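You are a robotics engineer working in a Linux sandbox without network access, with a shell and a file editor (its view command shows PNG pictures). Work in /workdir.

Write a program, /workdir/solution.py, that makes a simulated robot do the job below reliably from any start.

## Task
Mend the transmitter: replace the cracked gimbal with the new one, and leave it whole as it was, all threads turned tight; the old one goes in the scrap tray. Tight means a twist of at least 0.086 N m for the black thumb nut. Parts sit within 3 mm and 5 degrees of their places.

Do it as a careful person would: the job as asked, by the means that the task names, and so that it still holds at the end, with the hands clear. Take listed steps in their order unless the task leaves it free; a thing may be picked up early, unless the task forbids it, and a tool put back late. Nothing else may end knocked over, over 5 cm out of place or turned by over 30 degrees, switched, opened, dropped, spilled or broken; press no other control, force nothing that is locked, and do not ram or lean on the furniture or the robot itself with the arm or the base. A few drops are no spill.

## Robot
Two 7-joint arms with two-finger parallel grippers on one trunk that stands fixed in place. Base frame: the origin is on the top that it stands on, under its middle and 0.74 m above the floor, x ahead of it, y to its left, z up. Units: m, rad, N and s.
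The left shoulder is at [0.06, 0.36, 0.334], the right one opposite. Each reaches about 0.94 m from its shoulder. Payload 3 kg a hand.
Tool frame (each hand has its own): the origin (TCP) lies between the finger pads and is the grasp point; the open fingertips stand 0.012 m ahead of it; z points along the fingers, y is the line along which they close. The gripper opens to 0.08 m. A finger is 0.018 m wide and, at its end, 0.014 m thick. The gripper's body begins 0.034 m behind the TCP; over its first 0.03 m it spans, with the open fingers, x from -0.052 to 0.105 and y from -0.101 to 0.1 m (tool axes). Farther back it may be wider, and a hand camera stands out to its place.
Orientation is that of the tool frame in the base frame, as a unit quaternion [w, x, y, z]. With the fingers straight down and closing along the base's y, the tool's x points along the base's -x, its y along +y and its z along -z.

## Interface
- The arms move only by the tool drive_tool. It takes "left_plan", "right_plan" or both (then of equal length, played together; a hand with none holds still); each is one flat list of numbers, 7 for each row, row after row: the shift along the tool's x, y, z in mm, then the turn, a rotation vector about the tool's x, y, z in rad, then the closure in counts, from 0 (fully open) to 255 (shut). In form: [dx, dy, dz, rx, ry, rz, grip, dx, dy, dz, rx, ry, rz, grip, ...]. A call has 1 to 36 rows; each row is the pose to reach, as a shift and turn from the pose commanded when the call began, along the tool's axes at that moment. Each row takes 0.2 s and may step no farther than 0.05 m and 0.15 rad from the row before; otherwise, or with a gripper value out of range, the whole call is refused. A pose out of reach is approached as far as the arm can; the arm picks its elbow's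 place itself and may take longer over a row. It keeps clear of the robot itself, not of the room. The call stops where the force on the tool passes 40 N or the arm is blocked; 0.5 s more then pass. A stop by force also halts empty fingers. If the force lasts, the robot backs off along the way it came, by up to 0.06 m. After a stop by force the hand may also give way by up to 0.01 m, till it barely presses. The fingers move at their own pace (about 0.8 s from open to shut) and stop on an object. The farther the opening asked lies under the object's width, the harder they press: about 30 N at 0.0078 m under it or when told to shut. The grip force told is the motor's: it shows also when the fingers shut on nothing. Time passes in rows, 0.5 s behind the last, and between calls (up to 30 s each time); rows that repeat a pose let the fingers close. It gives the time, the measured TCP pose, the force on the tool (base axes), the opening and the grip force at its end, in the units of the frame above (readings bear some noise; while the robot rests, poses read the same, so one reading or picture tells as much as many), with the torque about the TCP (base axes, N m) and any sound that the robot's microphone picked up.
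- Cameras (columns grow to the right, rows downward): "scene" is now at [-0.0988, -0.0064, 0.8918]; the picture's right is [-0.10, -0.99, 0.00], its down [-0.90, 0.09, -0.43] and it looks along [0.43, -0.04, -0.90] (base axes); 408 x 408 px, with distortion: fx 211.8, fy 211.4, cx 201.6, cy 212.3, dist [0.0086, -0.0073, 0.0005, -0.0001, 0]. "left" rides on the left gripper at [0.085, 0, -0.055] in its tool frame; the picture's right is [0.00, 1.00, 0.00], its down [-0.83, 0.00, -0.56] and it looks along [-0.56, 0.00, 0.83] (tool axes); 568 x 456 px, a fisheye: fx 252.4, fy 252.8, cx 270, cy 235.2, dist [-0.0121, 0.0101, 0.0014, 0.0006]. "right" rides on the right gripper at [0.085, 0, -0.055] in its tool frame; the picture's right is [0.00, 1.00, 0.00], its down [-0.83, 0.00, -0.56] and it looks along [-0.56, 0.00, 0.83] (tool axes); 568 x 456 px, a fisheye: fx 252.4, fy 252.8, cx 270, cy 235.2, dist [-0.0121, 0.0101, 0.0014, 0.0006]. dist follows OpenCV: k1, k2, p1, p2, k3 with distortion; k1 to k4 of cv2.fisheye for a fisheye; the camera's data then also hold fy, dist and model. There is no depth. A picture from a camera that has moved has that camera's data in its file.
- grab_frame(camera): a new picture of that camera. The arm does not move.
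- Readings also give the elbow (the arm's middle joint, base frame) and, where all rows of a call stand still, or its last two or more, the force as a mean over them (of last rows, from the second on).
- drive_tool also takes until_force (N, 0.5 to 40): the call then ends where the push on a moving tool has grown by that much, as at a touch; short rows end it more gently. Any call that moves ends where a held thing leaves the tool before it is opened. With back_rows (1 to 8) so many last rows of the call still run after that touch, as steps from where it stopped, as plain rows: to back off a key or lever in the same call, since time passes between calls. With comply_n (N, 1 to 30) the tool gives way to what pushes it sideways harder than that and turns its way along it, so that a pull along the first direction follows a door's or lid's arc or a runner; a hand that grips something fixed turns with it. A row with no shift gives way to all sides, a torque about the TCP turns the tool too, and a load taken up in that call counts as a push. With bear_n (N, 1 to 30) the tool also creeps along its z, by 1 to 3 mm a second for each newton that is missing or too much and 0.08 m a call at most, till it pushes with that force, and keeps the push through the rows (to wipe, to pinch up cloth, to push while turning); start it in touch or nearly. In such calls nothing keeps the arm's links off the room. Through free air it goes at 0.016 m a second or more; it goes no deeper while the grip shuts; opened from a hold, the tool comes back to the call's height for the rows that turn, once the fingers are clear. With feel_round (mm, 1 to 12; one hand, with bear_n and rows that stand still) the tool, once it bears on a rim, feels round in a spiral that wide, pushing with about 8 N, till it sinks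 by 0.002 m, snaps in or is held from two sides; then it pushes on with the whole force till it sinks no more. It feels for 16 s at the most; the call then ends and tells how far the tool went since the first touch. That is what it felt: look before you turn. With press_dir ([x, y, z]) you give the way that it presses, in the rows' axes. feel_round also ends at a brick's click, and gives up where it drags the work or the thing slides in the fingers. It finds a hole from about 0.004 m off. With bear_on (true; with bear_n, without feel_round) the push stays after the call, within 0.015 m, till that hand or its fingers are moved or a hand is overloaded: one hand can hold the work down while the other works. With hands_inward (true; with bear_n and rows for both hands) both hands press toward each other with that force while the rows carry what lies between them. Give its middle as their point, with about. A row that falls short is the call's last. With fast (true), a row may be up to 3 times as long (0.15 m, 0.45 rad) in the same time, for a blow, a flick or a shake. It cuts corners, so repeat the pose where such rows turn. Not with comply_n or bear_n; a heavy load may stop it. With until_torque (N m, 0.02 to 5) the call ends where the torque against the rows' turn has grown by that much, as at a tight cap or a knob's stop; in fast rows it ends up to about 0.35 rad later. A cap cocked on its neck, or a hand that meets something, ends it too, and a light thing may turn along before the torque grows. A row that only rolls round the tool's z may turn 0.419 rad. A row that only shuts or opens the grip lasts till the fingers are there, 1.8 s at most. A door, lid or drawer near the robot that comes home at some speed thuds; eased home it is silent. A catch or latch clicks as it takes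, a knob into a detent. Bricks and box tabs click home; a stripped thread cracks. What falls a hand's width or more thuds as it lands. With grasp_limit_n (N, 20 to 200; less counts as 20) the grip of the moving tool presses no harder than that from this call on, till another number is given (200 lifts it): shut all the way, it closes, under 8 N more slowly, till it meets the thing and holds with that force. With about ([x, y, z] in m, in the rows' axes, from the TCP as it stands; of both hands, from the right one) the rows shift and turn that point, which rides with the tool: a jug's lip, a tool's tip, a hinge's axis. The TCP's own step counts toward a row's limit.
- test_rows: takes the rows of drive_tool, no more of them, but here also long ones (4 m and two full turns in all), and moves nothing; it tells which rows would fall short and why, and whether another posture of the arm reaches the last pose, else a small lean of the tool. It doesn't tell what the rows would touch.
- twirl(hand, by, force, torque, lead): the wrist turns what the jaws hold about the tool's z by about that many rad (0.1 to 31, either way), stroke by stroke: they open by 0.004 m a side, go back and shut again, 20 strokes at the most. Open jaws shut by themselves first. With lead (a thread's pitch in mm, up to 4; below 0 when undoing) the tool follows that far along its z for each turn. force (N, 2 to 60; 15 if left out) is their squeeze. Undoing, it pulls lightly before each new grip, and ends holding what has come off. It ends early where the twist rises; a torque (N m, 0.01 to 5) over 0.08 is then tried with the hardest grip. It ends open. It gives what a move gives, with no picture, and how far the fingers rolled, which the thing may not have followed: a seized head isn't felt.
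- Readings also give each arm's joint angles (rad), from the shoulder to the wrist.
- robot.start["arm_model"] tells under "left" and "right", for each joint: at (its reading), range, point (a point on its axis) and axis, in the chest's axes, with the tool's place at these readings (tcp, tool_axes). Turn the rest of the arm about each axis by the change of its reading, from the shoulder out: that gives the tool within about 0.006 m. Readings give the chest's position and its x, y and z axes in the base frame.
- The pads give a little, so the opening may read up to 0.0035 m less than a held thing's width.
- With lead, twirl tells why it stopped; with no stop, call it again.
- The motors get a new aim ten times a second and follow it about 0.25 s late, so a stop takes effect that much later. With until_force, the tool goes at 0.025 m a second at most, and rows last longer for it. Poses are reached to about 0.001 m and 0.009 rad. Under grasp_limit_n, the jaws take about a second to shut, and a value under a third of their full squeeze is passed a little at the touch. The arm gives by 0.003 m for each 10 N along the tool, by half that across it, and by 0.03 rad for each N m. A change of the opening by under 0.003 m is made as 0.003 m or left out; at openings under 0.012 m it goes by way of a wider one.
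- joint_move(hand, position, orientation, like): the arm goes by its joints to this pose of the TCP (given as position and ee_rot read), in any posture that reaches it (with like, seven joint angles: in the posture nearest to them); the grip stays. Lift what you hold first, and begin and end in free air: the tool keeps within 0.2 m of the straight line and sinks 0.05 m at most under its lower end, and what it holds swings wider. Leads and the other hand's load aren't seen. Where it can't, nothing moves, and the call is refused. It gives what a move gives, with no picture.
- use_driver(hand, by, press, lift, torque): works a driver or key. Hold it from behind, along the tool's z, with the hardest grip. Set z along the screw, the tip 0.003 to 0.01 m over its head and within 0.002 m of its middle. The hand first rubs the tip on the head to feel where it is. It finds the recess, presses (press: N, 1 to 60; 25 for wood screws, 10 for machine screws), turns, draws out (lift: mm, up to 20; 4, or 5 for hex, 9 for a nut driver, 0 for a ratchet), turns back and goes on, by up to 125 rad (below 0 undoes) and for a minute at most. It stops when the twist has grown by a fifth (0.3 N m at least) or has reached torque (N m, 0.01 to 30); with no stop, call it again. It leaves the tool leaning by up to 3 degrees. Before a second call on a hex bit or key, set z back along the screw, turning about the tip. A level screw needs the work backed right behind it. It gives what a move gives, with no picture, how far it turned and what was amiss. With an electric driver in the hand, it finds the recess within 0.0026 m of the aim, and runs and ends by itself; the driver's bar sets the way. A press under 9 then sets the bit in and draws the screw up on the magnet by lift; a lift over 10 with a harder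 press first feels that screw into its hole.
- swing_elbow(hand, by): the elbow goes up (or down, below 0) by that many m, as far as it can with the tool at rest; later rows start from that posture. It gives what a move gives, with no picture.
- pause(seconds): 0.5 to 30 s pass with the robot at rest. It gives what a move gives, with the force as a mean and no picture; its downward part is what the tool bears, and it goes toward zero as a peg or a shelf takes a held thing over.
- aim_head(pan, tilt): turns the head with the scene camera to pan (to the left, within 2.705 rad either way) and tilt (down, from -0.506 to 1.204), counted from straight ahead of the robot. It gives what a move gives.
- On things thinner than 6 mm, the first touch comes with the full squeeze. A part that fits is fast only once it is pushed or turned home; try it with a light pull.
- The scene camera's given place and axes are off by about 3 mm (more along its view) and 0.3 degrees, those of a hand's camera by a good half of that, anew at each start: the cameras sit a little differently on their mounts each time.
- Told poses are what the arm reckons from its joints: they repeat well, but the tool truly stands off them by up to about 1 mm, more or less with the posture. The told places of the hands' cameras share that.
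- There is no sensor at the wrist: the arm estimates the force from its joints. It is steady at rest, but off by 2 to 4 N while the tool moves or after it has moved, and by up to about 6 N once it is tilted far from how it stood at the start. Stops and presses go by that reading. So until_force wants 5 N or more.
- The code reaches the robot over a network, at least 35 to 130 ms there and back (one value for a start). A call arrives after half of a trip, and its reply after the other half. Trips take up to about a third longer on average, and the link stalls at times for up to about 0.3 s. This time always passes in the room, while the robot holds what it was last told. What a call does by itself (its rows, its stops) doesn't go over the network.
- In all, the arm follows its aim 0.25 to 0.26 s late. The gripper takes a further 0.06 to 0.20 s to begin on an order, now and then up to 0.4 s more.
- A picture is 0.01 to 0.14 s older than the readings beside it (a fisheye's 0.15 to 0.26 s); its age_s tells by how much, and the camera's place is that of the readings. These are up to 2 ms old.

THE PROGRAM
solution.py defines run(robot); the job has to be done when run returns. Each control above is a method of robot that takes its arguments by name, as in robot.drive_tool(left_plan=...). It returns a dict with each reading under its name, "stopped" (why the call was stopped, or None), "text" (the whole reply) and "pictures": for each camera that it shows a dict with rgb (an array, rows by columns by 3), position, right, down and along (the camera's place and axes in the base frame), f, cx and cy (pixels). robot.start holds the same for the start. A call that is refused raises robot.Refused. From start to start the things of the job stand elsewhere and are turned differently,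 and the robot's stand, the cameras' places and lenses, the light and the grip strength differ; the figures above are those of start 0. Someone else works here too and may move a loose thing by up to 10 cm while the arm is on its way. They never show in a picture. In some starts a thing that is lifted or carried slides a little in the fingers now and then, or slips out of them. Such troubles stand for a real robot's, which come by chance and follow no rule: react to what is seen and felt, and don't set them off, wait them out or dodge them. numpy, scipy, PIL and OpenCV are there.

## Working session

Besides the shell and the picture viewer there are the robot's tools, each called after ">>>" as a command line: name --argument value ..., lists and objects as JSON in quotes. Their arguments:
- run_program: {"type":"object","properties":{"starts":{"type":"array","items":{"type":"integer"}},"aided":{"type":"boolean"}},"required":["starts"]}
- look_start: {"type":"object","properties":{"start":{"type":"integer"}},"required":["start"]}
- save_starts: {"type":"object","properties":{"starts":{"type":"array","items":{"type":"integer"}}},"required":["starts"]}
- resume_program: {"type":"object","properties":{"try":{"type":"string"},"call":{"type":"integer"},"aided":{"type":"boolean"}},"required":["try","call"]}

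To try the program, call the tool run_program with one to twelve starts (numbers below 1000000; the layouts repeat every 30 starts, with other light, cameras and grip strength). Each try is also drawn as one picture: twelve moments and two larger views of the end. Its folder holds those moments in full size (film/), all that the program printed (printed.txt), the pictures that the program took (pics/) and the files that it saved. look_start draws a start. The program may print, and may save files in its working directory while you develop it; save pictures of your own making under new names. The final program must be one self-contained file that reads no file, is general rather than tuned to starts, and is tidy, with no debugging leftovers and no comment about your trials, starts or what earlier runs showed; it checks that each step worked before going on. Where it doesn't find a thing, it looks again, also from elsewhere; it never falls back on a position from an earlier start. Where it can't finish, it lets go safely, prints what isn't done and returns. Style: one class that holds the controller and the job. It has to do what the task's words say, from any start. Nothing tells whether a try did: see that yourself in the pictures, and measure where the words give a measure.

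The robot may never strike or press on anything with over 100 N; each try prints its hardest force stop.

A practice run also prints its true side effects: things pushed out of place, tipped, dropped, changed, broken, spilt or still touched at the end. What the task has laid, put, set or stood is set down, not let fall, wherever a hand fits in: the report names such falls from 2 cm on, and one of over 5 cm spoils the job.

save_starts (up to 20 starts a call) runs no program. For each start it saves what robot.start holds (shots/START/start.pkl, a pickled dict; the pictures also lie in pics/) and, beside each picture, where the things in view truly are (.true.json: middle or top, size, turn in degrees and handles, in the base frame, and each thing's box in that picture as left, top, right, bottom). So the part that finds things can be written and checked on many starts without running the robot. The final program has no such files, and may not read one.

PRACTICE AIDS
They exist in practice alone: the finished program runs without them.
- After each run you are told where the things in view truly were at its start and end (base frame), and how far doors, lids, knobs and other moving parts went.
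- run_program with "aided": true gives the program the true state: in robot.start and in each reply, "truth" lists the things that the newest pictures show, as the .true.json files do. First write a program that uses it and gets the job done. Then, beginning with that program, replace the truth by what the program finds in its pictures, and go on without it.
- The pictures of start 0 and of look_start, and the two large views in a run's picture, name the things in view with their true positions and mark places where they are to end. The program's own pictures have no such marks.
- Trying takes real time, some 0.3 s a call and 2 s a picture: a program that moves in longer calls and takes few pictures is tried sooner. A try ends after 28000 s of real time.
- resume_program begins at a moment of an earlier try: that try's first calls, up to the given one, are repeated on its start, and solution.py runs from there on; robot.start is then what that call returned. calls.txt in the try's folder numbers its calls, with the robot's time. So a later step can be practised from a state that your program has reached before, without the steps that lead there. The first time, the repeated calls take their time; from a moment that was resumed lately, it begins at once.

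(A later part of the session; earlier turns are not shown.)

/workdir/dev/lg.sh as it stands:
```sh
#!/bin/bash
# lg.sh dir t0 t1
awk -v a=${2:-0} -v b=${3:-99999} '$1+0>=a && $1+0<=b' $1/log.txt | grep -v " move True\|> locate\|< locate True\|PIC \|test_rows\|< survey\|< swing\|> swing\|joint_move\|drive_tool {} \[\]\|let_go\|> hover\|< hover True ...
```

>>> run_program --starts '[1,7,9,10,13,19,22,24,35,36,4,11]' --aided true

```text
start 1: the program ran to its end; ended at 744 s after 416 calls; force stops 0; side effects: none; picture: runs/015_start1/film.png
truly, at the start (base frame, m): new gimbal middle [0.155, -0.186, 0.042], turned -133.0 degrees; right gimbal middle [0.228, -0.016, 0.048], turned -90.0 degrees; white face shell middle [0.22, 0.03, 0.05], turned -90.0 degrees; black thumb nut middle [0.176, 0.096, 0.058], turned -90.0 degrees; black thumb nut middle [0.176, -0.036, 0.058], turned -90.0 degrees; cracked gimbal middle [0.228, 0.076, 0.048], turned -90.0 degrees; scrap tray top [0.286, -0.21, 0.014], turned 90.0 degrees; transmitter leaflet middle [0.517, 0.033, 0.133], turned -87.0 degrees; scrap tray middle [0.286, -0.21, 0.024], turned -90.0 degrees; green repair board middle [0.265, 0.03, 0.01], turned -90.0 degrees; orange fuse middle [0.347, 0.445, 0.02], turned -90.0 degrees; transmitter lower shell middle [0.234, 0.03, 0.036], turned -90.0 degrees; blue pack lid middle [0.277, 0.435, 0.017], turned -90.0 degrees
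truly, at the end (base frame, m): new gimbal middle [0.227, 0.076, 0.048], turned -90.0 degrees; right gimbal middle [0.227, -0.016, 0.048], turned -90.0 degrees; gimbal clamp middle [0.226, 0.03, 0.053], turned -90.0 degrees; white face shell middle [0.219, 0.03, 0.05], turned -90.0 degrees; black thumb nut middle [0.175, 0.096, 0.058], turned 78.0 degrees; black thumb nut middle [0.175, -0.036, 0.058], turned 84.0 degrees; cracked gimbal middle [0.286, -0.21, 0.046], turned -90.0 degrees; scrap tray top [0.286, -0.21, 0.014], turned 90.0 degrees; battery pack leaflet middle [0.503, 0.62, 0.133], turned -90.0 degrees; orange fuse middle [0.347, 0.445, 0.02], turned -90.0 degrees; gold thumb nut middle [0.342, 0.558, 0.006], turned -90.0 degrees; gold thumb nut middle [0.292, 0.558, 0.006], turned -90.0 degrees; copper bus plate middle [0.31, 0.627, 0.006], turned -90.0 degrees; blue pack lid middle [0.277, 0.435, 0.017], turned -90.0 degrees; copper bus plate middle [0.31, 0.703, 0.006], turned -90.0 degrees; cell holder middle [0.21, 0.62, 0.055], turned -90.0 degrees
The transmitter is mended and the cracked gimbal is in the scrap tray.
t 743.9 pics 73 calls 416

start 7: the program ran to its end; ended at 762 s after 456 calls; force stops 0; side effects: none; picture: runs/015_start7/film.png
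truly, at the start (base frame, m): new gimbal middle [0.179, -0.198, 0.039], turned 170.0 degrees; right gimbal middle [0.278, -0.066, 0.048], turned -90.0 degrees; gimbal clamp middle [0.278, -0.02, 0.053], turned -90.0 degrees; white face shell middle [0.27, -0.02, 0.05], turned -90.0 degrees; black thumb nut middle [0.226, 0.046, 0.058], turned -90.0 degrees; black thumb nut middle [0.226, -0.086, 0.058], turned -90.0 degrees; cracked gimbal middle [0.278, 0.026, 0.048], turned -90.0 degrees; scrap tray top [0.336, -0.26, 0.014], turned 90.0 degrees; transmitter leaflet middle [0.591, 0.018, 0.133], turned -85.0 degrees; scrap tray middle [0.336, -0.26, 0.024], turned -90.0 degrees
truly, at the end (base frame, m): new gimbal middle [0.276, 0.025, 0.048], turned -90.0 degrees; right gimbal middle [0.277, -0.067, 0.048], turned -90.0 degrees; gimbal clamp middle [0.276, -0.022, 0.053], turned -90.0 degrees; white face shell middle [0.268, -0.021, 0.05], turned -90.0 degrees; black thumb nut middle [0.225, 0.045, 0.058], turned 82.0 degrees; black thumb nut middle [0.225, -0.087, 0.058], turned 88.0 degrees; cracked gimbal middle [0.336, -0.26, 0.046], turned -90.0 degrees; scrap tray top [0.336, -0.26, 0.014], turned 90.0 degrees; battery pack leaflet middle [0.553, 0.57, 0.133], turned -90.0 degrees; gold thumb nut middle [0.392, 0.508, 0.006], turned -90.0 degrees; copper bus plate middle [0.36, 0.577, 0.006], turned -90.0 degrees; gold thumb nut middle [0.342, 0.508, 0.006], turned -90.0 degrees; orange fuse middle [0.397, 0.395, 0.02], turned -90.0 degrees; cell holder middle [0.26, 0.57, 0.055], turned -90.0 degrees; copper bus plate middle [0.36, 0.653, 0.006], turned -90.0 degrees; blue pack lid middle [0.327, 0.385, 0.017], turned -90.0 degrees
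The transmitter is mended and the cracked gimbal is in the scrap tray.
t 761.7 pics 78 calls 456

start 9: the program ran to its end; ended at 736 s after 416 calls; force stops 0; side effects: none; picture: runs/015_start9/film.png
truly, at the start (base frame, m): new gimbal middle [0.176, -0.184, 0.039], turned 127.0 degrees; right gimbal middle [0.278, -0.016, 0.048], turned -90.0 degrees; gimbal clamp middle [0.278, 0.03, 0.053], turned -90.0 degrees; white face shell middle [0.27, 0.03, 0.05], turned -90.0 degrees; black thumb nut middle [0.226, 0.096, 0.058], turned -90.0 degrees; black thumb nut middle [0.226, -0.036, 0.058], turned -90.0 degrees; cracked gimbal middle [0.278, 0.076, 0.048], turned -90.0 degrees; scrap tray top [0.336, -0.21, 0.014], turned 90.0 degrees; transmitter leaflet middle [0.566, 0.085, 0.133], turned -93.0 degrees; scrap tray middle [0.336, -0.21, 0.024], turned -90.0 degrees; green repair board middle [0.315, 0.03, 0.01], turned -90.0 degrees; transmitter lower shell middle [0.284, 0.03, 0.036], turned -90.0 degrees; orange fuse middle [0.397, 0.445, 0.02], turned -90.0 degrees
truly, at the end (base frame, m): new gimbal middle [0.277, 0.077, 0.048], turned -90.0 degrees; right gimbal middle [0.277, -0.015, 0.048], turned -90.0 degrees; gimbal clamp middle [0.276, 0.031, 0.053], turned -90.0 degrees; white face shell middle [0.269, 0.032, 0.05], turned -90.0 degrees; black thumb nut middle [0.225, 0.097, 0.058], turned 83.0 degrees; black thumb nut middle [0.225, -0.035, 0.058], turned 85.0 degrees; cracked gimbal middle [0.336, -0.211, 0.046], turned -90.0 degrees; scrap tray top [0.336, -0.21, 0.014], turned 90.0 degrees; battery pack leaflet middle [0.554, 0.62, 0.133], turned -90.0 degrees; orange fuse middle [0.397, 0.445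, 0.02], turned -90.0 degrees; gold thumb nut middle [0.392, 0.558, 0.006], turned -90.0 degrees; gold thumb nut middle [0.342, 0.558, 0.006], turned -90.0 degrees; copper bus plate middle [0.36, 0.627, 0.006], turned -90.0 degrees; blue pack lid middle [0.327, 0.435, 0.017], turned -90.0 degrees; cell holder middle [0.26, 0.62, 0.055], turned -90.0 degrees; copper bus plate middle [0.36, 0.703, 0.006], turned -90.0 degrees
The transmitter is mended and the cracked gimbal is in the scrap tray.
t 736.0 pics 73 calls 416

start 10: the program ran to its end; ended at 724 s after 407 calls; force stops 0; side effects: none; picture: runs/015_start10/film.png
truly, at the start (base frame, m): new gimbal middle [0.172, -0.07, 0.037], turned -83.0 degrees; right gimbal middle [0.278, 0.084, 0.048], turned -90.0 degrees; gimbal clamp middle [0.278, 0.13, 0.053], turned -90.0 degrees; white face shell middle [0.27, 0.13, 0.05], turned -90.0 degrees; black thumb nut middle [0.226, 0.196, 0.058], turned -90.0 degrees; black thumb nut middle [0.226, 0.064, 0.058], turned -90.0 degrees; cracked gimbal middle [0.278, 0.176, 0.048], turned -90.0 degrees; scrap tray top [0.336, -0.11, 0.014], turned 90.0 degrees; orange fuse middle [0.397, 0.545, 0.02], turned -90.0 degrees; blue pack lid middle [0.327, 0.535, 0.017], turned -90.0 degrees; battery pack leaflet middle [0.554, 0.72, 0.133], turned -90.0 degrees; gold thumb nut middle [0.392, 0.658, 0.006], turned -90.0 degrees; transmitter leaflet middle [0.599, 0.122, 0.133], turned -94.0 degrees; gold thumb nut middle [0.342, 0.658, 0.006], turned -90.0 degrees; grey cell spacer middle [0.24, 0.535, 0.01], turned -90.0 degrees; copper bus plate middle [0.36, 0.727, 0.006], turned -90.0 degrees
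truly, at the end (base frame, m): new gimbal middle [0.277, 0.176, 0.048], turned -90.0 degrees; right gimbal middle [0.277, 0.084, 0.048], turned -90.0 degrees; gimbal clamp middle [0.276, 0.13, 0.053], turned -90.0 degrees; white face shell middle [0.269, 0.13, 0.05], turned -91.0 degrees; black thumb nut middle [0.226, 0.196, 0.058], turned 81.0 degrees; black thumb nut middle [0.225, 0.064, 0.058], turned 83.0 degrees; cracked gimbal middle [0.336, -0.11, 0.046], turned -90.0 degrees; scrap tray top [0.336, -0.11, 0.014], turned 90.0 degrees; orange fuse middle [0.397, 0.545, 0.02], turned -90.0 degrees; battery pack leaflet middle [0.554, 0.72, 0.133], turned -90.0 degrees; blue pack lid middle [0.327, 0.535, 0.017], turned -90.0 degrees; gold thumb nut middle [0.392, 0.658, 0.006], turned -90.0 degrees; gold thumb nut middle [0.342, 0.658, 0.006], turned -90.0 degrees; grey cell spacer middle [0.24, 0.535, 0.01], turned -90.0 degrees; copper bus plate middle [0.36, 0.727, 0.006], turned -90.0 degrees; orange t-shirt middle [0.183, -0.622, 0.04], its own corners (two of the hem, then the upper outer ends) [[0.193, -0.505, 0.002], [0.202, -0.633, 0.002], [0.079, -0.521, 0.002], [0.254, -0.549, 0.001]], the middle of its top edge [0.159, -0.756, 0.005], 13% lying open
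The transmitter is mended and the cracked gimbal is in the scrap tray.
t 724.1 pics 72 calls 407

start 13: the program ran to its end; ended at 131 s after 74 calls; force stops 0; side effects: none; picture: runs/015_start13/film.png
truly, at the start (base frame, m): new gimbal middle [0.155, -0.038, 0.042], turned -102.0 degrees; right gimbal middle [0.228, 0.084, 0.048], turned -90.0 degrees; white face shell middle [0.22, 0.13, 0.05], turned -90.0 degrees; cracked gimbal middle [0.228, 0.176, 0.048], turned -90.0 degrees; scrap tray top [0.286, -0.11, 0.014], turned 90.0 degrees; transmitter leaflet middle [0.527, 0.068, 0.133], turned -83.0 degrees; orange fuse middle [0.347, 0.545, 0.02], turned -90.0 degrees; battery pack leaflet middle [0.503, 0.72, 0.133], turned -90.0 degrees; blue pack lid middle [0.277, 0.535, 0.017], turned -90.0 degrees; gold thumb nut middle [0.342, 0.658, 0.006], turned -90.0 degrees; gold thumb nut middle [0.292, 0.658, 0.006], turned -90.0 degrees; scrap tray middle [0.286, -0.11, 0.024], turned -90.0 degrees; grey cell spacer middle [0.19, 0.535, 0.01], turned -90.0 degrees
truly, at the end (base frame, m): new gimbal middle [0.155, -0.038, 0.042], turned -102.0 degrees; right gimbal middle [0.227, 0.084, 0.048], turned -90.0 degrees; white face shell middle [0.22, 0.13, 0.05], turned -90.0 degrees; black thumb nut middle [0.348, -0.009, 0.016], turned 113.0 degrees; cracked gimbal middle [0.228, 0.176, 0.048], turned -90.0 degrees; scrap tray top [0.286, -0.11, 0.014], turned 90.0 degrees; battery pack leaflet middle [0.503, 0.72, 0.133], turned -90.0 degrees; orange fuse middle [0.347, 0.545, 0.02], turned -90.0 degrees; blue pack lid middle [0.277, 0.535, 0.017], turned -90.0 degrees; gold thumb nut middle [0.342, 0.658, 0.006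], turned -90.0 degrees; gold thumb nut middle [0.292, 0.658, 0.006], turned -90.0 degrees; copper bus plate middle [0.31, 0.727, 0.006], turned -90.0 degrees; grey cell spacer middle [0.19, 0.535, 0.01], turned -90.0 degrees; orange t-shirt middle [0.133, -0.622, 0.04], its own corners (two of the hem, then the upper outer ends) [[0.143, -0.504, 0.002], [0.152, -0.633, 0.002], [0.03, -0.521, 0.002], [0.204, -0.549, 0.001]], the middle of its top edge [0.11, -0.756, 0.005], 13% lying open
Stopped, because the hand has no room to turn a thumb nut. Not done: take off the left thumb nut; take off the face shell; take off the gimbal clamp; put the cracked gimbal in the scrap tray; fit the new gimbal; fit the gimbal clamp; fit the face shell; tighten the right thumb nut; tighten the left thumb nut.
t 130.9 pics 10 calls 74

start 19: the program ran to its end; ended at 833 s after 483 calls; force stops 0; side effects: none; picture: runs/015_start19/film.png
truly, at the start (base frame, m): new gimbal middle [0.151, -0.191, 0.042], turned -54.0 degrees; right gimbal middle [0.228, -0.016, 0.048], turned -90.0 degrees; white face shell middle [0.22, 0.03, 0.05], turned -90.0 degrees; cracked gimbal middle [0.228, 0.076, 0.048], turned -90.0 degrees; scrap tray top [0.286, -0.21, 0.014], turned 90.0 degrees; transmitter leaflet middle [0.548, 0.034, 0.133], turned -95.0 degrees; scrap tray middle [0.286, -0.21, 0.024], turned -90.0 degrees; green repair board middle [0.265, 0.03, 0.01], turned -90.0 degrees; orange fuse middle [0.347, 0.445, 0.02], turned -90.0 degrees; transmitter lower shell middle [0.234, 0.03, 0.036], turned -90.0 degrees
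truly, at the end (base frame, m): new gimbal middle [0.227, 0.076, 0.048], turned -90.0 degrees; right gimbal middle [0.227, -0.016, 0.048], turned -90.0 degrees; gimbal clamp middle [0.227, 0.03, 0.053], turned -90.0 degrees; white face shell middle [0.219, 0.03, 0.05], turned -90.0 degrees; black thumb nut middle [0.175, 0.095, 0.058], turned 85.0 degrees; black thumb nut middle [0.175, -0.037, 0.058], turned 85.0 degrees; cracked gimbal middle [0.286, -0.21, 0.046], turned -90.0 degrees; scrap tray top [0.286, -0.21, 0.014], turned 90.0 degrees; battery pack leaflet middle [0.504, 0.62, 0.133], turned -90.0 degrees; orange fuse middle [0.347, 0.445, 0.02], turned -90.0 degrees; gold thumb nut middle [0.342, 0.558, 0.006], turned -90.0 degrees; gold thumb nut middle [0.292, 0.558, 0.006], turned -90.0 degrees; copper bus plate middle [0.31, 0.627, 0.006], turned -90.0 degrees; blue pack lid middle [0.277, 0.435, 0.017], turned -90.0 degrees; copper bus plate middle [0.31, 0.703, 0.006], turned -90.0 degrees; cell holder middle [0.21, 0.62, 0.055], turned -90.0 degrees
The transmitter is mended and the cracked gimbal is in the scrap tray.
t 833.1 pics 84 calls 483

start 22: the program ran to its end; ended at 726 s after 418 calls; force stops 0; side effects: none; picture: runs/015_start22/film.png
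truly, at the start (base frame, m): new gimbal middle [0.176, -0.1, 0.039], turned 137.0 degrees; right gimbal middle [0.278, 0.034, 0.048], turned -90.0 degrees; gimbal clamp middle [0.278, 0.08, 0.053], turned -90.0 degrees; white face shell middle [0.27, 0.08, 0.05], turned -90.0 degrees; black thumb nut middle [0.226, 0.146, 0.058], turned -90.0 degrees; black thumb nut middle [0.226, 0.014, 0.058], turned -90.0 degrees; cracked gimbal middle [0.278, 0.126, 0.048], turned -90.0 degrees; scrap tray top [0.336, -0.16, 0.014], turned 90.0 degrees; transmitter leaflet middle [0.583, 0.131, 0.133], turned -95.0 degrees; scrap tray middle [0.336, -0.16, 0.024], turned -90.0 degrees; orange fuse middle [0.397, 0.495, 0.02], turned -90.0 degrees; blue pack lid middle [0.327, 0.485, 0.017], turned -90.0 degrees
truly, at the end (base frame, m): new gimbal middle [0.278, 0.126, 0.048], turned -90.0 degrees; right gimbal middle [0.277, 0.034, 0.048], turned -91.0 degrees; gimbal clamp middle [0.277, 0.08, 0.053], turned -90.0 degrees; white face shell middle [0.27, 0.08, 0.05], turned -91.0 degrees; black thumb nut middle [0.226, 0.146, 0.058], turned 82.0 degrees; black thumb nut middle [0.225, 0.014, 0.058], turned 84.0 degrees; cracked gimbal middle [0.336, -0.16, 0.046], turned -90.0 degrees; scrap tray top [0.336, -0.16, 0.014], turned 90.0 degrees; battery pack leaflet middle [0.553, 0.67, 0.133], turned -90.0 degrees; orange fuse middle [0.397, 0.495, 0.02], turned -90.0 degrees; gold thumb nut middle [0.392, 0.608, 0.006], turned -90.0 degrees; blue pack lid middle [0.327, 0.485, 0.017], turned -90.0 degrees; gold thumb nut middle [0.342, 0.608, 0.006], turned -90.0 degrees; copper bus plate middle [0.36, 0.677, 0.006], turned -90.0 degrees; cell holder middle [0.26,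 0.67, 0.055], turned -90.0 degrees; grey cell spacer middle [0.24, 0.485, 0.01], turned -90.0 degrees
The transmitter is mended and the cracked gimbal is in the scrap tray.
t 725.5 pics 73 calls 418

start 24: the program ran to its end; ended at 719 s after 417 calls; force stops 0; side effects: none; picture: runs/015_start24/film.png
truly, at the start (base frame, m): new gimbal middle [0.217, -0.183, 0.042], turned 143.0 degrees; right gimbal middle [0.278, -0.016, 0.048], turned -90.0 degrees; gimbal clamp middle [0.278, 0.03, 0.053], turned -90.0 degrees; white face shell middle [0.27, 0.03, 0.05], turned -90.0 degrees; black thumb nut middle [0.226, 0.096, 0.058], turned -90.0 degrees; black thumb nut middle [0.226, -0.036, 0.058], turned -90.0 degrees; cracked gimbal middle [0.278, 0.076, 0.048], turned -90.0 degrees; scrap tray top [0.336, -0.21, 0.014], turned 90.0 degrees; transmitter leaflet middle [0.579, 0.097, 0.133], turned -83.0 degrees; scrap tray middle [0.336, -0.21, 0.024], turned -90.0 degrees; green repair board middle [0.315, 0.03, 0.01], turned -90.0 degrees; orange fuse middle [0.397, 0.445, 0.02], turned -90.0 degrees
truly, at the end (base frame, m): new gimbal middle [0.277, 0.077, 0.048], turned -90.0 degrees; right gimbal middle [0.277, -0.015, 0.048], turned -90.0 degrees; gimbal clamp middle [0.277, 0.031, 0.053], turned -90.0 degrees; white face shell middle [0.269, 0.032, 0.05], turned -90.0 degrees; black thumb nut middle [0.225, 0.097, 0.058], turned 83.0 degrees; black thumb nut middle [0.225, -0.035, 0.058], turned 85.0 degrees; cracked gimbal middle [0.337, -0.21, 0.046], turned -90.0 degrees; scrap tray top [0.336, -0.21, 0.014], turned 90.0 degrees; battery pack leaflet middle [0.553, 0.62, 0.133], turned -90.0 degrees; orange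 fuse middle [0.397, 0.445, 0.02], turned -90.0 degrees; gold thumb nut middle [0.392, 0.558, 0.006], turned -90.0 degrees; gold thumb nut middle [0.342, 0.558, 0.006], turned -90.0 degrees; copper bus plate middle [0.36, 0.627, 0.006], turned -90.0 degrees; blue pack lid middle [0.327, 0.435, 0.017], turned -90.0 degrees; cell holder middle [0.26, 0.62, 0.055], turned -90.0 degrees; copper bus plate middle [0.36, 0.703, 0.006], turned -90.0 degrees
The transmitter is mended and the cracked gimbal is in the scrap tray.
t 719.5 pics 73 calls 417

start 35: the program ran to its end; ended at 789 s after 454 calls; force stops 0; side effects: none; picture: runs/015_start35/film.png
truly, at the start (base frame, m): new gimbal middle [0.175, -0.222, 0.038], turned 20.0 degrees; right gimbal middle [0.278, -0.066, 0.048], turned -90.0 degrees; white face shell middle [0.27, -0.02, 0.05], turned -90.0 degrees; black thumb nut middle [0.226, 0.046, 0.058], turned -90.0 degrees; black thumb nut middle [0.226, -0.086, 0.058], turned -90.0 degrees; cracked gimbal middle [0.278, 0.026, 0.048], turned -90.0 degrees; scrap tray top [0.336, -0.26, 0.014], turned 90.0 degrees; transmitter leaflet middle [0.576, -0.052, 0.133], turned -95.0 degrees; scrap tray middle [0.336, -0.26, 0.024], turned -90.0 degrees; green repair board middle [0.315, -0.02, 0.01], turned -90.0 degrees; transmitter lower shell middle [0.284, -0.02, 0.036], turned -90.0 degrees
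truly, at the end (base frame, m): new gimbal middle [0.277, 0.025, 0.048], turned -90.0 degrees; right gimbal middle [0.277, -0.067, 0.048], turned -90.0 degrees; gimbal clamp middle [0.277, -0.021, 0.053], turned -90.0 degrees; white face shell middle [0.269, -0.02, 0.05], turned -90.0 degrees; black thumb nut middle [0.225, 0.045, 0.058], turned 82.0 degrees; black thumb nut middle [0.225, -0.087, 0.058], turned 85.0 degrees; cracked gimbal middle [0.335, -0.261, 0.046], turned -90.0 degrees; scrap tray top [0.336, -0.26, 0.014], turned 90.0 degrees; battery pack leaflet middle [0.553, 0.57, 0.133], turned -90.0 degrees; gold thumb nut middle [0.392, 0.508, 0.006], turned -90.0 degrees; copper bus plate middle [0.36, 0.577, 0.006], turned -90.0 degrees; gold thumb nut middle [0.342, 0.508, 0.006], turned -90.0 degrees; orange fuse middle [0.397, 0.395, 0.02], turned -90.0 degrees; cell holder middle [0.26, 0.57, 0.055], turned -90.0 degrees; copper bus plate middle [0.36, 0.653, 0.006], turned -90.0 degrees; blue pack lid middle [0.327, 0.385, 0.017], turned -90.0 degrees
The transmitter is mended and the cracked gimbal is in the scrap tray.
t 789.2 pics 78 calls 454

start 36: the program ran to its end; ended at 230 s after 108 calls; force stops 0; side effects: none; picture: runs/015_start36/film.png
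truly, at the start (base frame, m): new gimbal middle [0.182, 0.179, 0.042], turned 128.0 degrees; right gimbal middle [0.228, -0.016, 0.048], turned -90.0 degrees; gimbal clamp middle [0.228, 0.03, 0.053], turned -90.0 degrees; white face shell middle [0.22, 0.03, 0.05], turned -90.0 degrees; black thumb nut middle [0.176, 0.096, 0.058], turned -90.0 degrees; black thumb nut middle [0.176, -0.036, 0.058], turned -90.0 degrees; cracked gimbal middle [0.228, 0.076, 0.048], turned -90.0 degrees; scrap tray top [0.286, -0.21, 0.014], turned 90.0 degrees; transmitter leaflet middle [0.533, 0.085, 0.133], turned -94.0 degrees; orange fuse middle [0.347, 0.445, 0.02], turned -90.0 degrees; blue pack lid middle [0.277, 0.435, 0.017], turned -90.0 degrees; battery pack leaflet middle [0.503, 0.62, 0.133], turned -90.0 degrees; scrap tray middle [0.286, -0.21, 0.024], turned -90.0 degrees; gold thumb nut middle [0.342, 0.558, 0.006], turned -90.0 degrees; green repair board middle [0.265, 0.03, 0.01], turned -90.0 degrees; grey cell spacer middle [0.19, 0.435, 0.01], turned -90.0 degrees
truly, at the end (base frame, m): new gimbal middle [0.182, 0.179, 0.042], turned 128.0 degrees; right gimbal middle [0.227, -0.015, 0.048], turned -90.0 degrees; white face shell middle [0.219, 0.031, 0.05], turned -90.0 degrees; black thumb nut middle [0.331, 0.169, 0.016], turned 113.0 degrees; black thumb nut middle [0.348, -0.11, 0.016], turned 112.0 degrees; cracked gimbal middle [0.227, 0.076, 0.048], turned -90.0 degrees; scrap tray top [0.286, -0.21, 0.014], turned 90.0 degrees; battery pack leaflet middle [0.503, 0.62, 0.133], turned -90.0 degrees; orange fuse middle [0.347, 0.445, 0.02], turned -90.0 degrees; gold thumb nut middle [0.342, 0.558, 0.006], turned -90.0 degrees; gold thumb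 nut middle [0.292, 0.558, 0.006], turned -90.0 degrees; copper bus plate middle [0.31, 0.627, 0.006], turned -90.0 degrees; blue pack lid middle [0.277, 0.435, 0.017], turned -90.0 degrees; copper bus plate middle [0.31, 0.703, 0.006], turned -90.0 degrees; cell holder middle [0.21, 0.62, 0.055], turned -90.0 degrees; grey cell spacer middle [0.19, 0.435, 0.01], turned -90.0 degrees
Stopped, because there is no room on the board for the face shell. Not done: take off the face shell; take off the gimbal clamp; put the cracked gimbal in the scrap tray; fit the new gimbal; fit the gimbal clamp; fit the face shell; tighten the right thumb nut; tighten the left thumb nut.
t 230.2 pics 16 calls 108

start 4: the program ran to its end; ended at 538 s after 364 calls; force stops 0; side effects: none; picture: runs/015_start4/film.png
truly, at the start (base frame, m): new gimbal middle [0.197, -0.135, 0.042], turned 142.0 degrees; right gimbal middle [0.278, -0.016, 0.048], turned -90.0 degrees; gimbal clamp middle [0.278, 0.03, 0.053], turned -90.0 degrees; white face shell middle [0.27, 0.03, 0.05], turned -90.0 degrees; black thumb nut middle [0.226, 0.096, 0.058], turned -90.0 degrees; black thumb nut middle [0.226, -0.036, 0.058], turned -90.0 degrees; cracked gimbal middle [0.278, 0.076, 0.048], turned -90.0 degrees; scrap tray top [0.336, -0.21, 0.014], turned 90.0 degrees; transmitter leaflet middle [0.579, 0.041, 0.133], turned -84.0 degrees; scrap tray middle [0.336, -0.21, 0.024], turned -90.0 degrees
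truly, at the end (base frame, m): new gimbal middle [0.277, 0.076, 0.048], turned -90.0 degrees; right gimbal middle [0.277, -0.016, 0.048], turned -90.0 degrees; gimbal clamp middle [0.277, 0.03, 0.053], turned -90.0 degrees; white face shell middle [0.269, 0.03, 0.05], turned -90.0 degrees; black thumb nut middle [0.381, 0.17, 0.016], turned 113.0 degrees; black thumb nut middle [0.308, -0.089, 0.016], turned 116.0 degrees; cracked gimbal middle [0.337, -0.211, 0.046], turned -90.0 degrees; scrap tray top [0.336, -0.21, 0.014], turned 90.0 degrees; battery pack leaflet middle [0.553, 0.62, 0.133], turned -90.0 degrees; orange fuse middle [0.397, 0.445, 0.02], turned -90.0 degrees; gold thumb nut middle [0.392, 0.558, 0.006], turned -90.0 degrees; gold thumb nut middle [0.342, 0.558, 0.006], turned -90.0 degrees; copper bus plate middle [0.36, 0.627, 0.006], turned -90.0 degrees; blue pack lid middle [0.327, 0.435, 0.017], turned -90.0 degrees; cell holder middle [0.26, 0.62, 0.055], turned -90.0 degrees; copper bus plate middle [0.36, 0.703, 0.006], turned -90.0 degrees
Stopped, because six tries did not do it. Not done: tighten the right thumb nut; tighten the left thumb nut.
t 537.9 pics 72 calls 364

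start 11: the program ran to its end; ended at 767 s after 437 calls; force stops 0; side effects: none; picture: runs/015_start11/film.png
truly, at the start (base frame, m): new gimbal middle [0.208, -0.108, 0.042], turned -4.0 degrees; right gimbal middle [0.278, 0.034, 0.048], turned -90.0 degrees; gimbal clamp middle [0.278, 0.08, 0.053], turned -90.0 degrees; white face shell middle [0.27, 0.08, 0.05], turned -90.0 degrees; black thumb nut middle [0.226, 0.146, 0.058], turned -90.0 degrees; black thumb nut middle [0.226, 0.014, 0.058], turned -90.0 degrees; cracked gimbal middle [0.278, 0.126, 0.048], turned -90.0 degrees; scrap tray top [0.336, -0.16, 0.014], turned 90.0 degrees; transmitter leaflet middle [0.581, 0.1, 0.133], turned -98.0 degrees; orange fuse middle [0.397, 0.495, 0.02], turned -90.0 degrees; blue pack lid middle [0.327, 0.485, 0.017], turned -90.0 degrees; green repair board middle [0.315, 0.08, 0.01], turned -90.0 degrees; scrap tray middle [0.336, -0.16, 0.024], turned -90.0 degrees; transmitter lower shell middle [0.284, 0.08, 0.036], turned -90.0 degrees
truly, at the end (base frame, m): new gimbal middle [0.277, 0.126, 0.048], turned -90.0 degrees; right gimbal middle [0.277, 0.034, 0.048], turned -90.0 degrees; gimbal clamp middle [0.277, 0.08, 0.053], turned -90.0 degrees; white face shell middle [0.269, 0.081, 0.05], turned -90.0 degrees; black thumb nut middle [0.226, 0.146, 0.058], turned 84.0 degrees; black thumb nut middle [0.225, 0.014, 0.058], turned 84.0 degrees; cracked gimbal middle [0.337, -0.16, 0.046], turned -90.0 degrees; scrap tray top [0.336, -0.16, 0.014], turned 90.0 degrees; battery pack leaflet middle [0.554, 0.67, 0.133], turned -90.0 degrees; orange fuse middle [0.397, 0.495, 0.02], turned -90.0 degrees; gold thumb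 nut middle [0.392, 0.608, 0.006], turned -90.0 degrees; blue pack lid middle [0.327, 0.485, 0.017], turned -90.0 degrees; gold thumb nut middle [0.342, 0.608, 0.006], turned -90.0 degrees; copper bus plate middle [0.36, 0.677, 0.006], turned -90.0 degrees; cell holder middle [0.26, 0.67, 0.055], turned -90.0 degrees; grey cell spacer middle [0.24, 0.485, 0.01], turned -90.0 degrees
The transmitter is mended and the cracked gimbal is in the scrap tray.
t 766.8 pics 77 calls 437
```

```bash
cd /workdir; grep "test_rows" runs/015_start13/log.txt | tail -9 | cut -c1-200 | sed 's/  */ /g' | head -4; grep "cannot\|> stroke_at" runs/015_start13/log.txt | tail -10 | head -3;  awk '$1>115 && $1<124' runs/015_start13/log.txt | grep "move" | tail -1| sed 's/  */ /g'; cat > dev/ev.sh <<'E'
#!/bin/bash
for d in /workdir/runs/$1_start*; do echo "== ${d##*/}"; sed 's/  */ /g; s/\[ /[/g' $d/log.txt | grep "track.*False\|hold.*False\|feel_round\|< take False\|< lift False\|lies_at False\|insert False\|set_down False\|passed its\|out of reach\|REFUSED\|leaves\|left the\|slid\|thud\|Traceback\|stand_up" | grep -v "q 0.00 None\|track lower shell False q 0.0" | cut -c1-${3:-130} | head -${2:-6}; done
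E
chmod +x dev/ev.sh; dev/ev.sh 015 5
```

```text
 123.0 test_rows {} ["right hand would fall short: row 3, 4, 5, 6 (row 3: the arm would meet the robot's body; short by 0.0 m and 0.541 rad; another posture of the arm reaches the last pose)"]
 123.0 test_rows {} ["right hand would fall short: row 2, 3, 4, 5, 6 (row 2: the arm would meet the robot's body; short by 0.046 m and 0.0 rad; no clear posture reaches the last pose from here
 123.0 test_rows {} ["right hand would fall short: row 2, 3, 4, 5, 6 (row 2: the arm would meet the robot's body; short by 0.046 m and 0.0 rad; no clear posture reaches the last pose from here
 123.0 test_rows {} ["right hand would fall short: row 3, 4, 5 (row 3: the arm would meet the robot's body; short by 0.0 m and 0.541 rad; another posture of the arm reaches the last pose)"]
 123.0    > stroke_at [174.9 195.8  52.5   0.1   0.    0. ]
 123.0      cannot reach [174.9 195.8  67.2 178.3   0.    0. ]
 123.0      cannot reach [ 174.9  195.8   67.2 -156.7    0.     0. ]
 121.9 move True [264.3 129.8 280. 0. 0. 0. ] off [ 0.5 -0.6 1. 0.3 0.1 0.1] F [2.4, -1.3, 1.8] gap 79.6 q [ 0.6 0. 0.6 2.2 -0. 0.9 1.2] #59
== 015_start1
== 015_start10
 440.5 track lower shell False q 0.10 [269.3 129.3 10.7 -0.1 0. 0. ] ERR [0.3 0.2 0.2] yaw -0.1 tilt 0
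 616.1 drive_tool {'bear_n': 6, 'feel_round': 4} ['the right tool went since the first touch: [-0.0024, -0.001, -0.0042]', 'stoppe
== 015_start11
 100.9 drive_tool {} ['heard: thud', 'stopped in row 8 (right hand): the held thing left the tool; the commanded pose is now the m
 104.4 hold right thumb nut False q 0.00 [-0. -0. -14.7 0. -0. -0. ] [226.1 14.8 71.6 -13.4 -0.2 0.1] ERR [0.1 -131.1 19.6] yaw -1
 105.7 < give_up_hold False
 105.7 < set_down False
 108.7 track right thumb nut False q 0.16 [226.1 14.8 71.6 -13.4 -0.2 0.1] ERR [0.1 -131.1 19.6] yaw -13.4 tilt 0
== 015_start13
== 015_start19
 457.1 drive_tool {'bear_n': 12, 'feel_round': 4} ['the left tool went since the first touch: [-0.0017, 0.0019, -0.0006]', 'stoppe
 557.0 track lower shell False q 0.13 [219.9 29.8 10.3 1. 0. 0. ] ERR [-0.1 -0.9 -0.2] yaw -0.0 tilt 0
== 015_start22
== 015_start24
 448.8 track lower shell False q 0.10 [269.6 30.5 10.4 0. 0. 0. ] ERR [0.6 0.5 -0.1] yaw 0.0 tilt 0
== 015_start35
 514.9 track lower shell False q 0.13 [268.7 -21.2 10.1 0. 0. 0. ] ERR [-0.3 -0.2 -0.4] yaw 0.0 tilt 0
== 015_start36
== 015_start4
 458.0 track lower shell False q 0.12 [268.9 29.9 10.2 0.1 0. 0. ] ERR [-0.1 -0.1 -0.3] yaw 0.1 tilt 0
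 484.2 track right thumb nut False q 0.02 [398.5 -111.5 10.7 0.1 -0. 0. ] ERR [90.5 -22.5 0.7] yaw 154.1 tilt 0
 486.3 < take False
 489.3 track right thumb nut False q 0.00 [398.5 -111.5 10.7 0.1 -0. 0. ] ERR [90.5 -22.5 0.7] yaw 154.1 tilt 0
 494.0 track right thumb nut False q 0.11 [301.7 -81. 34.9 -0. -0. -0. ] ERR [-6.3 8. 24.9] yaw 154.0 tilt 0
== 015_start7
== 015_start9
 461.0 track lower shell False q 0.11 [268.7 29.9 10.5 -0.3 0. 0. ] ERR [-0.3 -0.2 -0. ] yaw -0.3 tilt 0
```

```bash
cd /workdir && awk '$1>92 && $1<112' runs/015_start11/log.txt | sed 's/  */ /g; s/\[ /[/g' | grep -v "> locate\|scrap tray\|new gimbal\|< locate True.*tilt 0XX" | cut -c1-280 | head -40; grep -h "thud\|heard" runs/01[345]_start*/log.txt | sed 's/  */ /g' | cut -c1-100
```

```text
 93.8 < spin None
 93.8 drive_tool {} [] [225.9 14.6 72.3] gap 0.0154 38.0 F [-0.2, -1.0, -0.9] q [0.7 0.2 0.4 2.7 -0.3 0.3 1.6] #38
 96.4 move True [225.9 14.6 86.3 -13.4 -0.2 0.1] off [0.1 0.2 0. -0. 0. 0. ] F [-1.1, -0.6, -1.2] gap 15.4 q [0.7 0.2 0.4 2.7 -0.2 0.3 1.5] #39
 96.4 > lies_at face shell [270.2 80.1 34.4 -0. 0. 0. ] 5
 97.4 PIC 6 #41
 97.4 track face shell True q 0.92 [269.9 80.3 34.2 0. -0. -0.2] ERR [-0.2 0.3 -0.3] yaw 0.0 tilt 0
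 97.4 < lies_at True
 97.4 > lift right thumb nut
 99.2 move True [226.1 14.9 106.3 -13.4 -0.2 0.1] off [0.3 -0.5 -0. -0. 0. 0. ] F [-0.7, 0.0, -2.1] gap 15.4 q [0.6 0.1 0.5 2.7 -0.1 0.4 1.5] #42
 99.9 move True [226.3 14.3 125. -13.4 -0.2 0.1] off [-0. 0.2 0.3 -0. 0. 0. ] F [1.1, 1.0, -1.1] gap 15.4 q [0.6 0. 0.5 2.7 -0. 0.4 1.4] #43
 100.9 move True [226.1 14.9 125. -13.4 -0.2 0.1] off [0.3 -0.2 0.1 -0. 0. 0. ] F [1.0, 0.9, -1.1] gap 15.4 q [0.6 0. 0.5 2.7 -0. 0.4 1.4] #44
 100.9 < lift True
 100.9 > set_down fn
 100.9 > hover fn None
 100.9 drive_tool {} ['heard: thud', 'stopped in row 8 (right hand): the held thing left the tool; the commanded pose is now the measured one'] [397.5 -61.4 125.8] gap 0.0 26.3 F [0.0, -0.2, -1.6] q [0.4 0.1 0.3 2.6 -0.1 0.5 0.8] #45
 103.3 move False [399. -60.2 125. -0. 0. 0. ] off [-1.5 -1.2 0.8 -0.2 0.1 -0.3] F [0.0, -0.2, -1.6] gap 0.0 q [0.4 0.1 0.3 2.6 -0.1 0.5 0.8] #45
 103.3 < hover False
 103.3 > give_up_hold
 104.4 PIC 7 #47
 104.4 hold right thumb nut False q 0.00 [-0. -0. -14.7 0. -0. -0. ] [226.1 14.8 71.6 -13.4 -0.2 0.1] ERR [0.1 -131.1 19.6] yaw -13.4 tilt 0
 104.4 > let_go right thumb nut
 104.4 drive_tool {} [] [397.3 -61.3 125.7] gap 0.026 0.0 F [-0.1, -0.2, -1.6] q [0.4 0.1 0.3 2.6 -0.1 0.5 0.8] #48
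 105.7 < let_go False
 105.7 < give_up_hold False
 105.7 < set_down False
 105.7 > set_aside right thumb nut
 107.6 move True [315. 80.3 280. 0. 0. 0. ] off [-0.7 -0.2 -0.3 0.1 -0.1 -0.2] F [1.1, 0.6, -1.2] gap 79.8 q [0.6 -0.1 0.5 2.3 0. 0.9 1. ] #49
 108.7 PIC 8 #51
 108.7 track face shell True q 0.98 [269.8 80.2 34.3 -0. -0. -0.4] ERR [-0.3 0.2 -0.2] yaw -0.0 tilt 0
 108.7 < locate True [270. 80.2 10.3 -0. 0. 0. ] ERR [-0. 0.2 -0.2] yaw -0.0 tilt 0
 108.7 < locate True [335.5 -158.8 10.3 -0.3 -0.1 0. ] ERR [-0.5 1.3 0.3] yaw -0.3 tilt 0
 108.7 < locate True [207.9 -110. 7.5 86.3 -0.4 0. ] ERR [-0.1 -1.8 -3. ] yaw 0.3 tilt 0
 108.7 track right thumb nut False q 0.16 [226.1 14.8 71.6 -13.4 -0.2 0.1] ERR [0.1 -131.1 19.6] yaw -13.4 tilt 0
 108.7 < locate True [397.9 -61.3 10.3 0. 0. 0. ] ERR [-0.1 -0.3 0.3] yaw 158.0 tilt 0
 108.7 < survey None
 108.7 > free_spot right thumb nut [0. 0. 14.7 0. 0. 0. ] (right)
 108.7 < free_spot [399. 220.2 10.3 0. 0. 0. ]
 108.7 > fetch right thumb nut [399. 220.2 10.3 0. 0. 0. ]
 108.7 > use_arm right
 108.7 < use_arm None
 100.9 drive_tool {} ['heard: thud', 'stopped in row 8 (right hand): the held thing left the tool; t
```

```bash
cd /workdir && grep "test_rows" runs/015_start13/log.txt | tail -9 | sed 's/  */ /g; s/.*fall short: //' | cut -c1-260; grep -h "< stroke_at" runs/015_start*/log.txt | sed 's/.*stroke_at//' | tr -d '\n'; echo; grep -h "^ *[0-9.]*  *drive_tool {} \[\]" runs/015_start10/log.txt | awk '$1>125 && $1<140' | sed 's/  */ /g' | head -2; grep -n "PIC" runs/015_start4/log.txt | awk '$2>488 && $2<495'
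```

```text
row 3, 4, 5, 6 (row 3: the arm would meet the robot's body; short by 0.0 m and 0.541 rad; another posture of the arm reaches the last pose)"]
row 2, 3, 4, 5, 6 (row 2: the arm would meet the robot's body; short by 0.046 m and 0.0 rad; no clear posture reaches the last pose from here; it does with the tool turned by [0.244, 0.105, 0.0] rad about the base axes)"]
row 2, 3, 4, 5, 6 (row 2: the arm would meet the robot's body; short by 0.046 m and 0.0 rad; no clear posture reaches the last pose from here; it does with the tool turned by [0.175, 0.192, 0.0] rad about the base axes)"]
row 3, 4, 5 (row 3: the arm would meet the robot's body; short by 0.0 m and 0.541 rad; another posture of the arm reaches the last pose)"]
row 2, 3, 4, 5 (row 2: the arm would meet the robot's body; short by 0.046 m and 0.0 rad; another posture of the arm reaches the last pose)"]
row 2, 3, 4, 5 (row 2: the arm would meet the robot's body; short by 0.046 m and 0.0 rad; another posture of the arm reaches the last pose)"]
row 3, 4 (row 3: the arm would meet the robot's body; short by 0.0 m and 0.541 rad; another posture of the arm reaches the last pose)"]
row 2, 3, 4 (row 2: the arm would meet the robot's body; short by 0.046 m and 0.0 rad; another posture of the arm reaches the last pose)"]
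row 2, 3, 4 (row 2: the arm would meet the robot's body; short by 0.046 m and 0.0 rad; another posture of the arm reaches the last pose)"]
 (-9.6 170.4) (-4.1 175.9) (-9.4 170.6) (-4.2 175.8) (-11.4 168.6) (-6.6 173.4) (-11.3 168.7) (-6.6 173.4) (-13.9 166.1) (-8.1 171.9) (-13.8 166.2) (-8.1 171.9) (-5.2 174.8) (-9.9 170.1) (-4.2 175.8) (-9.9 170.1) (-4.1 175.9) (-13.9 166.1) (-8.1 171.9) (-13.8 166.2) (-8.2 171.8) (-17.1 162.9) (-10.0 170.0) (-16.9 163.1) (-9.9 170.1) (-21.2 158.8) (-12.1 167.9) (-21.2 158.8) (-12.1 167.9) (-9.6 170.4) (-4.1 175.9) (-17.2 162.8) (-9.9 170.1) (-21.2 158.8) (-12.1 167.9) (-20.9 159.1) (-12.0 168.0) (-17.1 162.9) (-9.9 170.1) (-16.8 163.2) (-9.9 170.1)
 130.9 drive_tool {} [] [224.9 194.3 67.5] gap 0.0262 0.0 F [-1.1, -0.2, -0.4] q [ 0.8 0.6 0.5 2.1 -0.5 0.6 1.7] #70
 136.4 drive_tool {} [] [225.8 196.1 68.3] gap 0.0262 0.1 F [0.3, 0.3, -0.1] q [ 0.8 0.6 0.5 2.1 -0.5 0.6 1.7] #71
648: 489.3      PIC 63 #329
663: 494.0        PIC 64 #333
```

View /workdir/runs/015_start13/film.png

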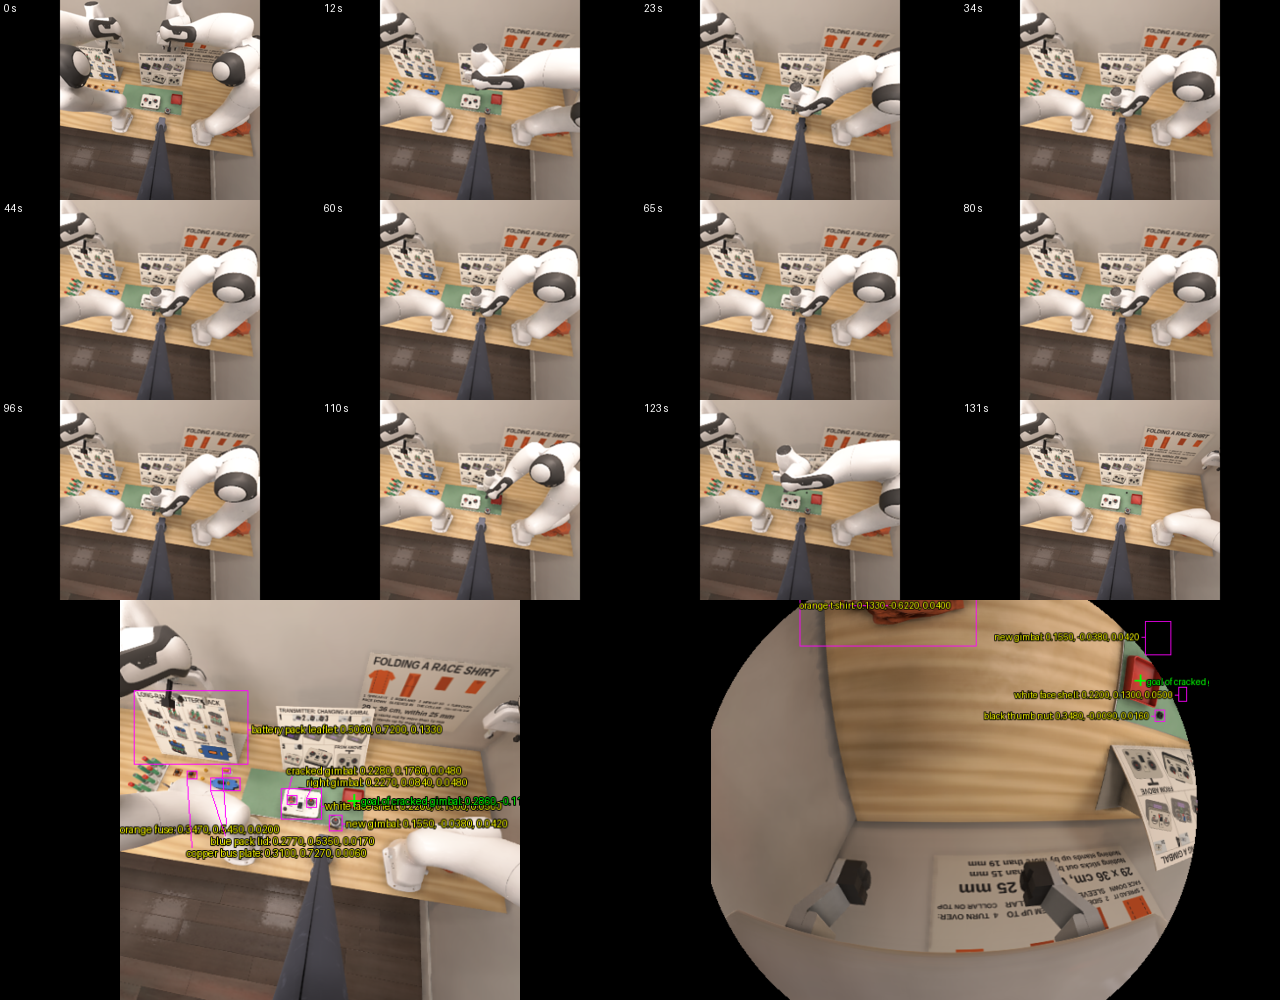

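```bash
cd /workdir && dev/lg.sh runs/015_start19 425 480 200 | grep -v "scrap tray\|use_arm\|fetch"; dev/lg.sh runs/015_start10 605 640 200; dev/lg.sh runs/015_start19 290 425 | grep "choose_grip\|free_spot\|> use_arm\|> refit\|> scrap"
```

```text
 425.7 track new gimbal True q 0.86 [352.2 216.7 10.1 -180. -0.1 -0.7] ERR [0.8 -0.2 -0.4] yaw -1.0 tilt 0
 430.1 track new gimbal True q 0.78 [352.4 216.7 10.4 -179.7 -0.1 -0.8] ERR [1. -0.2 -0.1] yaw -0.7 tilt 0
 439.1 < take True
 439.1 > insert fn lower shell
 446.0 hold new gimbal True q 0.51 [1. -0.3 -31.8 -179.9 -0.5 -1.2] [228.2 74.6 93.3 -0.7 -0. -0.1] ERR [0.2 -0.4 0.8] yaw -0.7 tilt 1
 446.0 track lower shell True q 0.78 [219.4 29.6 9.8 -0.3 0. 0. ] ERR [0.4 -0.5 -0.7] yaw -0.3 tilt 0
 450.6 hold new gimbal True q 0.48 [1.4 -0.4 -31.6 179.9 -0.7 -1.9] [226.2 76.3 31.9 -0.4 0.2 0.7] ERR [-0.4 0.2 0.4] yaw -0.4 tilt 1
 453.6 move False [228. 75.5 49.4 179.8 -0.7 -1.9] off [0.5 0.1 5. 0.2 -0.1 0.1] F [-2.0, -0.8, 0.7] gap 49.2 q [1.8 0.2 -0.5 2.9 0.7 0.1 -2.6] #290
 454.6 move False [228. 75.5 49.4 179.8 -0.7 -1.9] off [0. 0. 5.4 0.2 0.3 -0.1] F [-3.2, -0.2, 1.9] gap 49.2 q [1.8 0.2 -0.5 2.9 0.8 0.1 -2.6] #291
 454.6 drive_tool {'bear_n': 12} [] [227.5 75.3 52.2] gap 0.0492 35.5 F [-4.5, -0.4, 1.3] q [1.7 0.2 -0.5 2.9 0.8 0.1 -2.7] #292
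 457.1 hold new gimbal True q 0.59 [3.2 -0.6 -31.8 -179.9 -0.9 -3.7] [225.4 75.4 20.2 -0.2 -0.1 1.9] ERR [-1.6 0.4 0.7] yaw -0.2 tilt 1
 457.1 drive_tool {'bear_n': 12, 'feel_round': 4} ['the left tool went since the first touch: [-0.0017, 0.0019, -0.0006]', 'stopped in row 4 (left hand): it sank and bears again, or is held from two s
 472.8 hold new gimbal True q 0.49 [2.8 -0.7 -31.6 180. -1.3 -3.9] [225. 77.3 16.5 1.1 0.3 1.8] ERR [-1. 0.1 -0. ] yaw 0.1 tilt 0
 472.8 < insert True
 477.3 track lower shell True q 0.75 [219.8 30.2 10.2 0.6 0. 0. ] ERR [-0.2 -0.6 -0.3] yaw -0.4 tilt 0
 478.5 track new gimbal True q 0.65 [226.3 76.7 16.5 0.5 -0. 0.5] ERR [-0.4 -0.3 -0. ] yaw -0.5 tilt 0
 478.5 < lies_at True
 478.5 < refit None
 478.5 > refit gimbal clamp
 478.5 > survey lower shell gimbal clamp
 605.9 hold left thumb nut True q 0.97 [0. 0. -13.5 -0. 0. 0.1] [226.8 195.9 111.8 -0.2 0.2 -0.1] ERR [-1.2 0.8 1.8] yaw 157.8 tilt 0
 605.9 track face shell True q 0.94 [269.8 130. 34.3 -0.2 -0. -0. ] ERR [-0.2 0. -0.2] yaw -0.2 tilt 0
 609.3 hold left thumb nut True q 0.96 [0. -0. -13.4 -0. 0. 0.2] [226.2 195.6 74.3 0.3 0.1 0.1] ERR [-0.8 0.6 1.3] yaw 157.3 tilt 0
 612.5 move False [225.9 196.1 72.8 0. -0. -0.2] off [0.2 0.6 3.2 -0.2 -0.1 -0.3] F [0.3, 0.6, 0.0] gap 15.5 q [0.8 0.6 0.5 2.1 -0.5 0.6 1.6] #378
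 613.7 move False [225.9 196.1 72.8 0. -0. -0.2] off [-0. 0.3 3.2 0.2 0.3 -0.2] F [0.4, 0.2, -0.2] gap 15.5 q [0.8 0.6 0.5 2.1 -0.5 0.6 1.6] #379
 613.7 drive_tool {'bear_n': 6} [] [226. 196.8 75.9] gap 0.0155 43.5 F [0.1, -1.4, 4.3] q [0.8 0.6 0.5 2.1 -0.5 0.6 1.6] #380
 616.1 hold left thumb nut True q 0.97 [0. -0. -13.5 -0. 0. 0.3] [226.2 197.1 62.4 0.2 0.4 -0.1] ERR [-0.8 0. 1.4] yaw 157.2 tilt 1
 616.1 drive_tool {'bear_n': 6, 'feel_round': 4} ['the right tool went since the first touch: [-0.0024, -0.001, -0.0042]', 'stopped in row 4 (right hand): it sank and bears again, or is held from two 
 623.4 hold left thumb nut True q 0.85 [0. -0. -13.6 -0. 0. 0.3] [223.8 196. 58.1 0.2 0. 0.1] ERR [-1.2 -0. 1.1] yaw 157.2 tilt 0
 623.4 < insert True
 624.5 > spin left thumb nut -2070 (-6.6 173.4)
 292.3 > scrap cracked gimbal
 295.3 > use_arm left
 306.5 < choose_grip [0. 0. 32.5 -90. 0. 0. ]
 341.4 > refit new gimbal
 346.0 > use_arm left
 346.0 < choose_grip None
 346.0 < choose_grip [0. 0. 32.5 180. 0. 0. ]
 346.0 < free_spot [348.6 -43.2 9.3 -180. 0. 0. ]
 386.9 > use_arm left
 386.9 < choose_grip None
 386.9 < choose_grip [0. 0. 32.5 180. 0. 0. ]
 386.9 < free_spot [352.5 216.7 9.3 -180. 0. 0. ]
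 422.4 > use_arm left
 422.4 < choose_grip [0. 0. 32.5 180. 0. 0. ]
```

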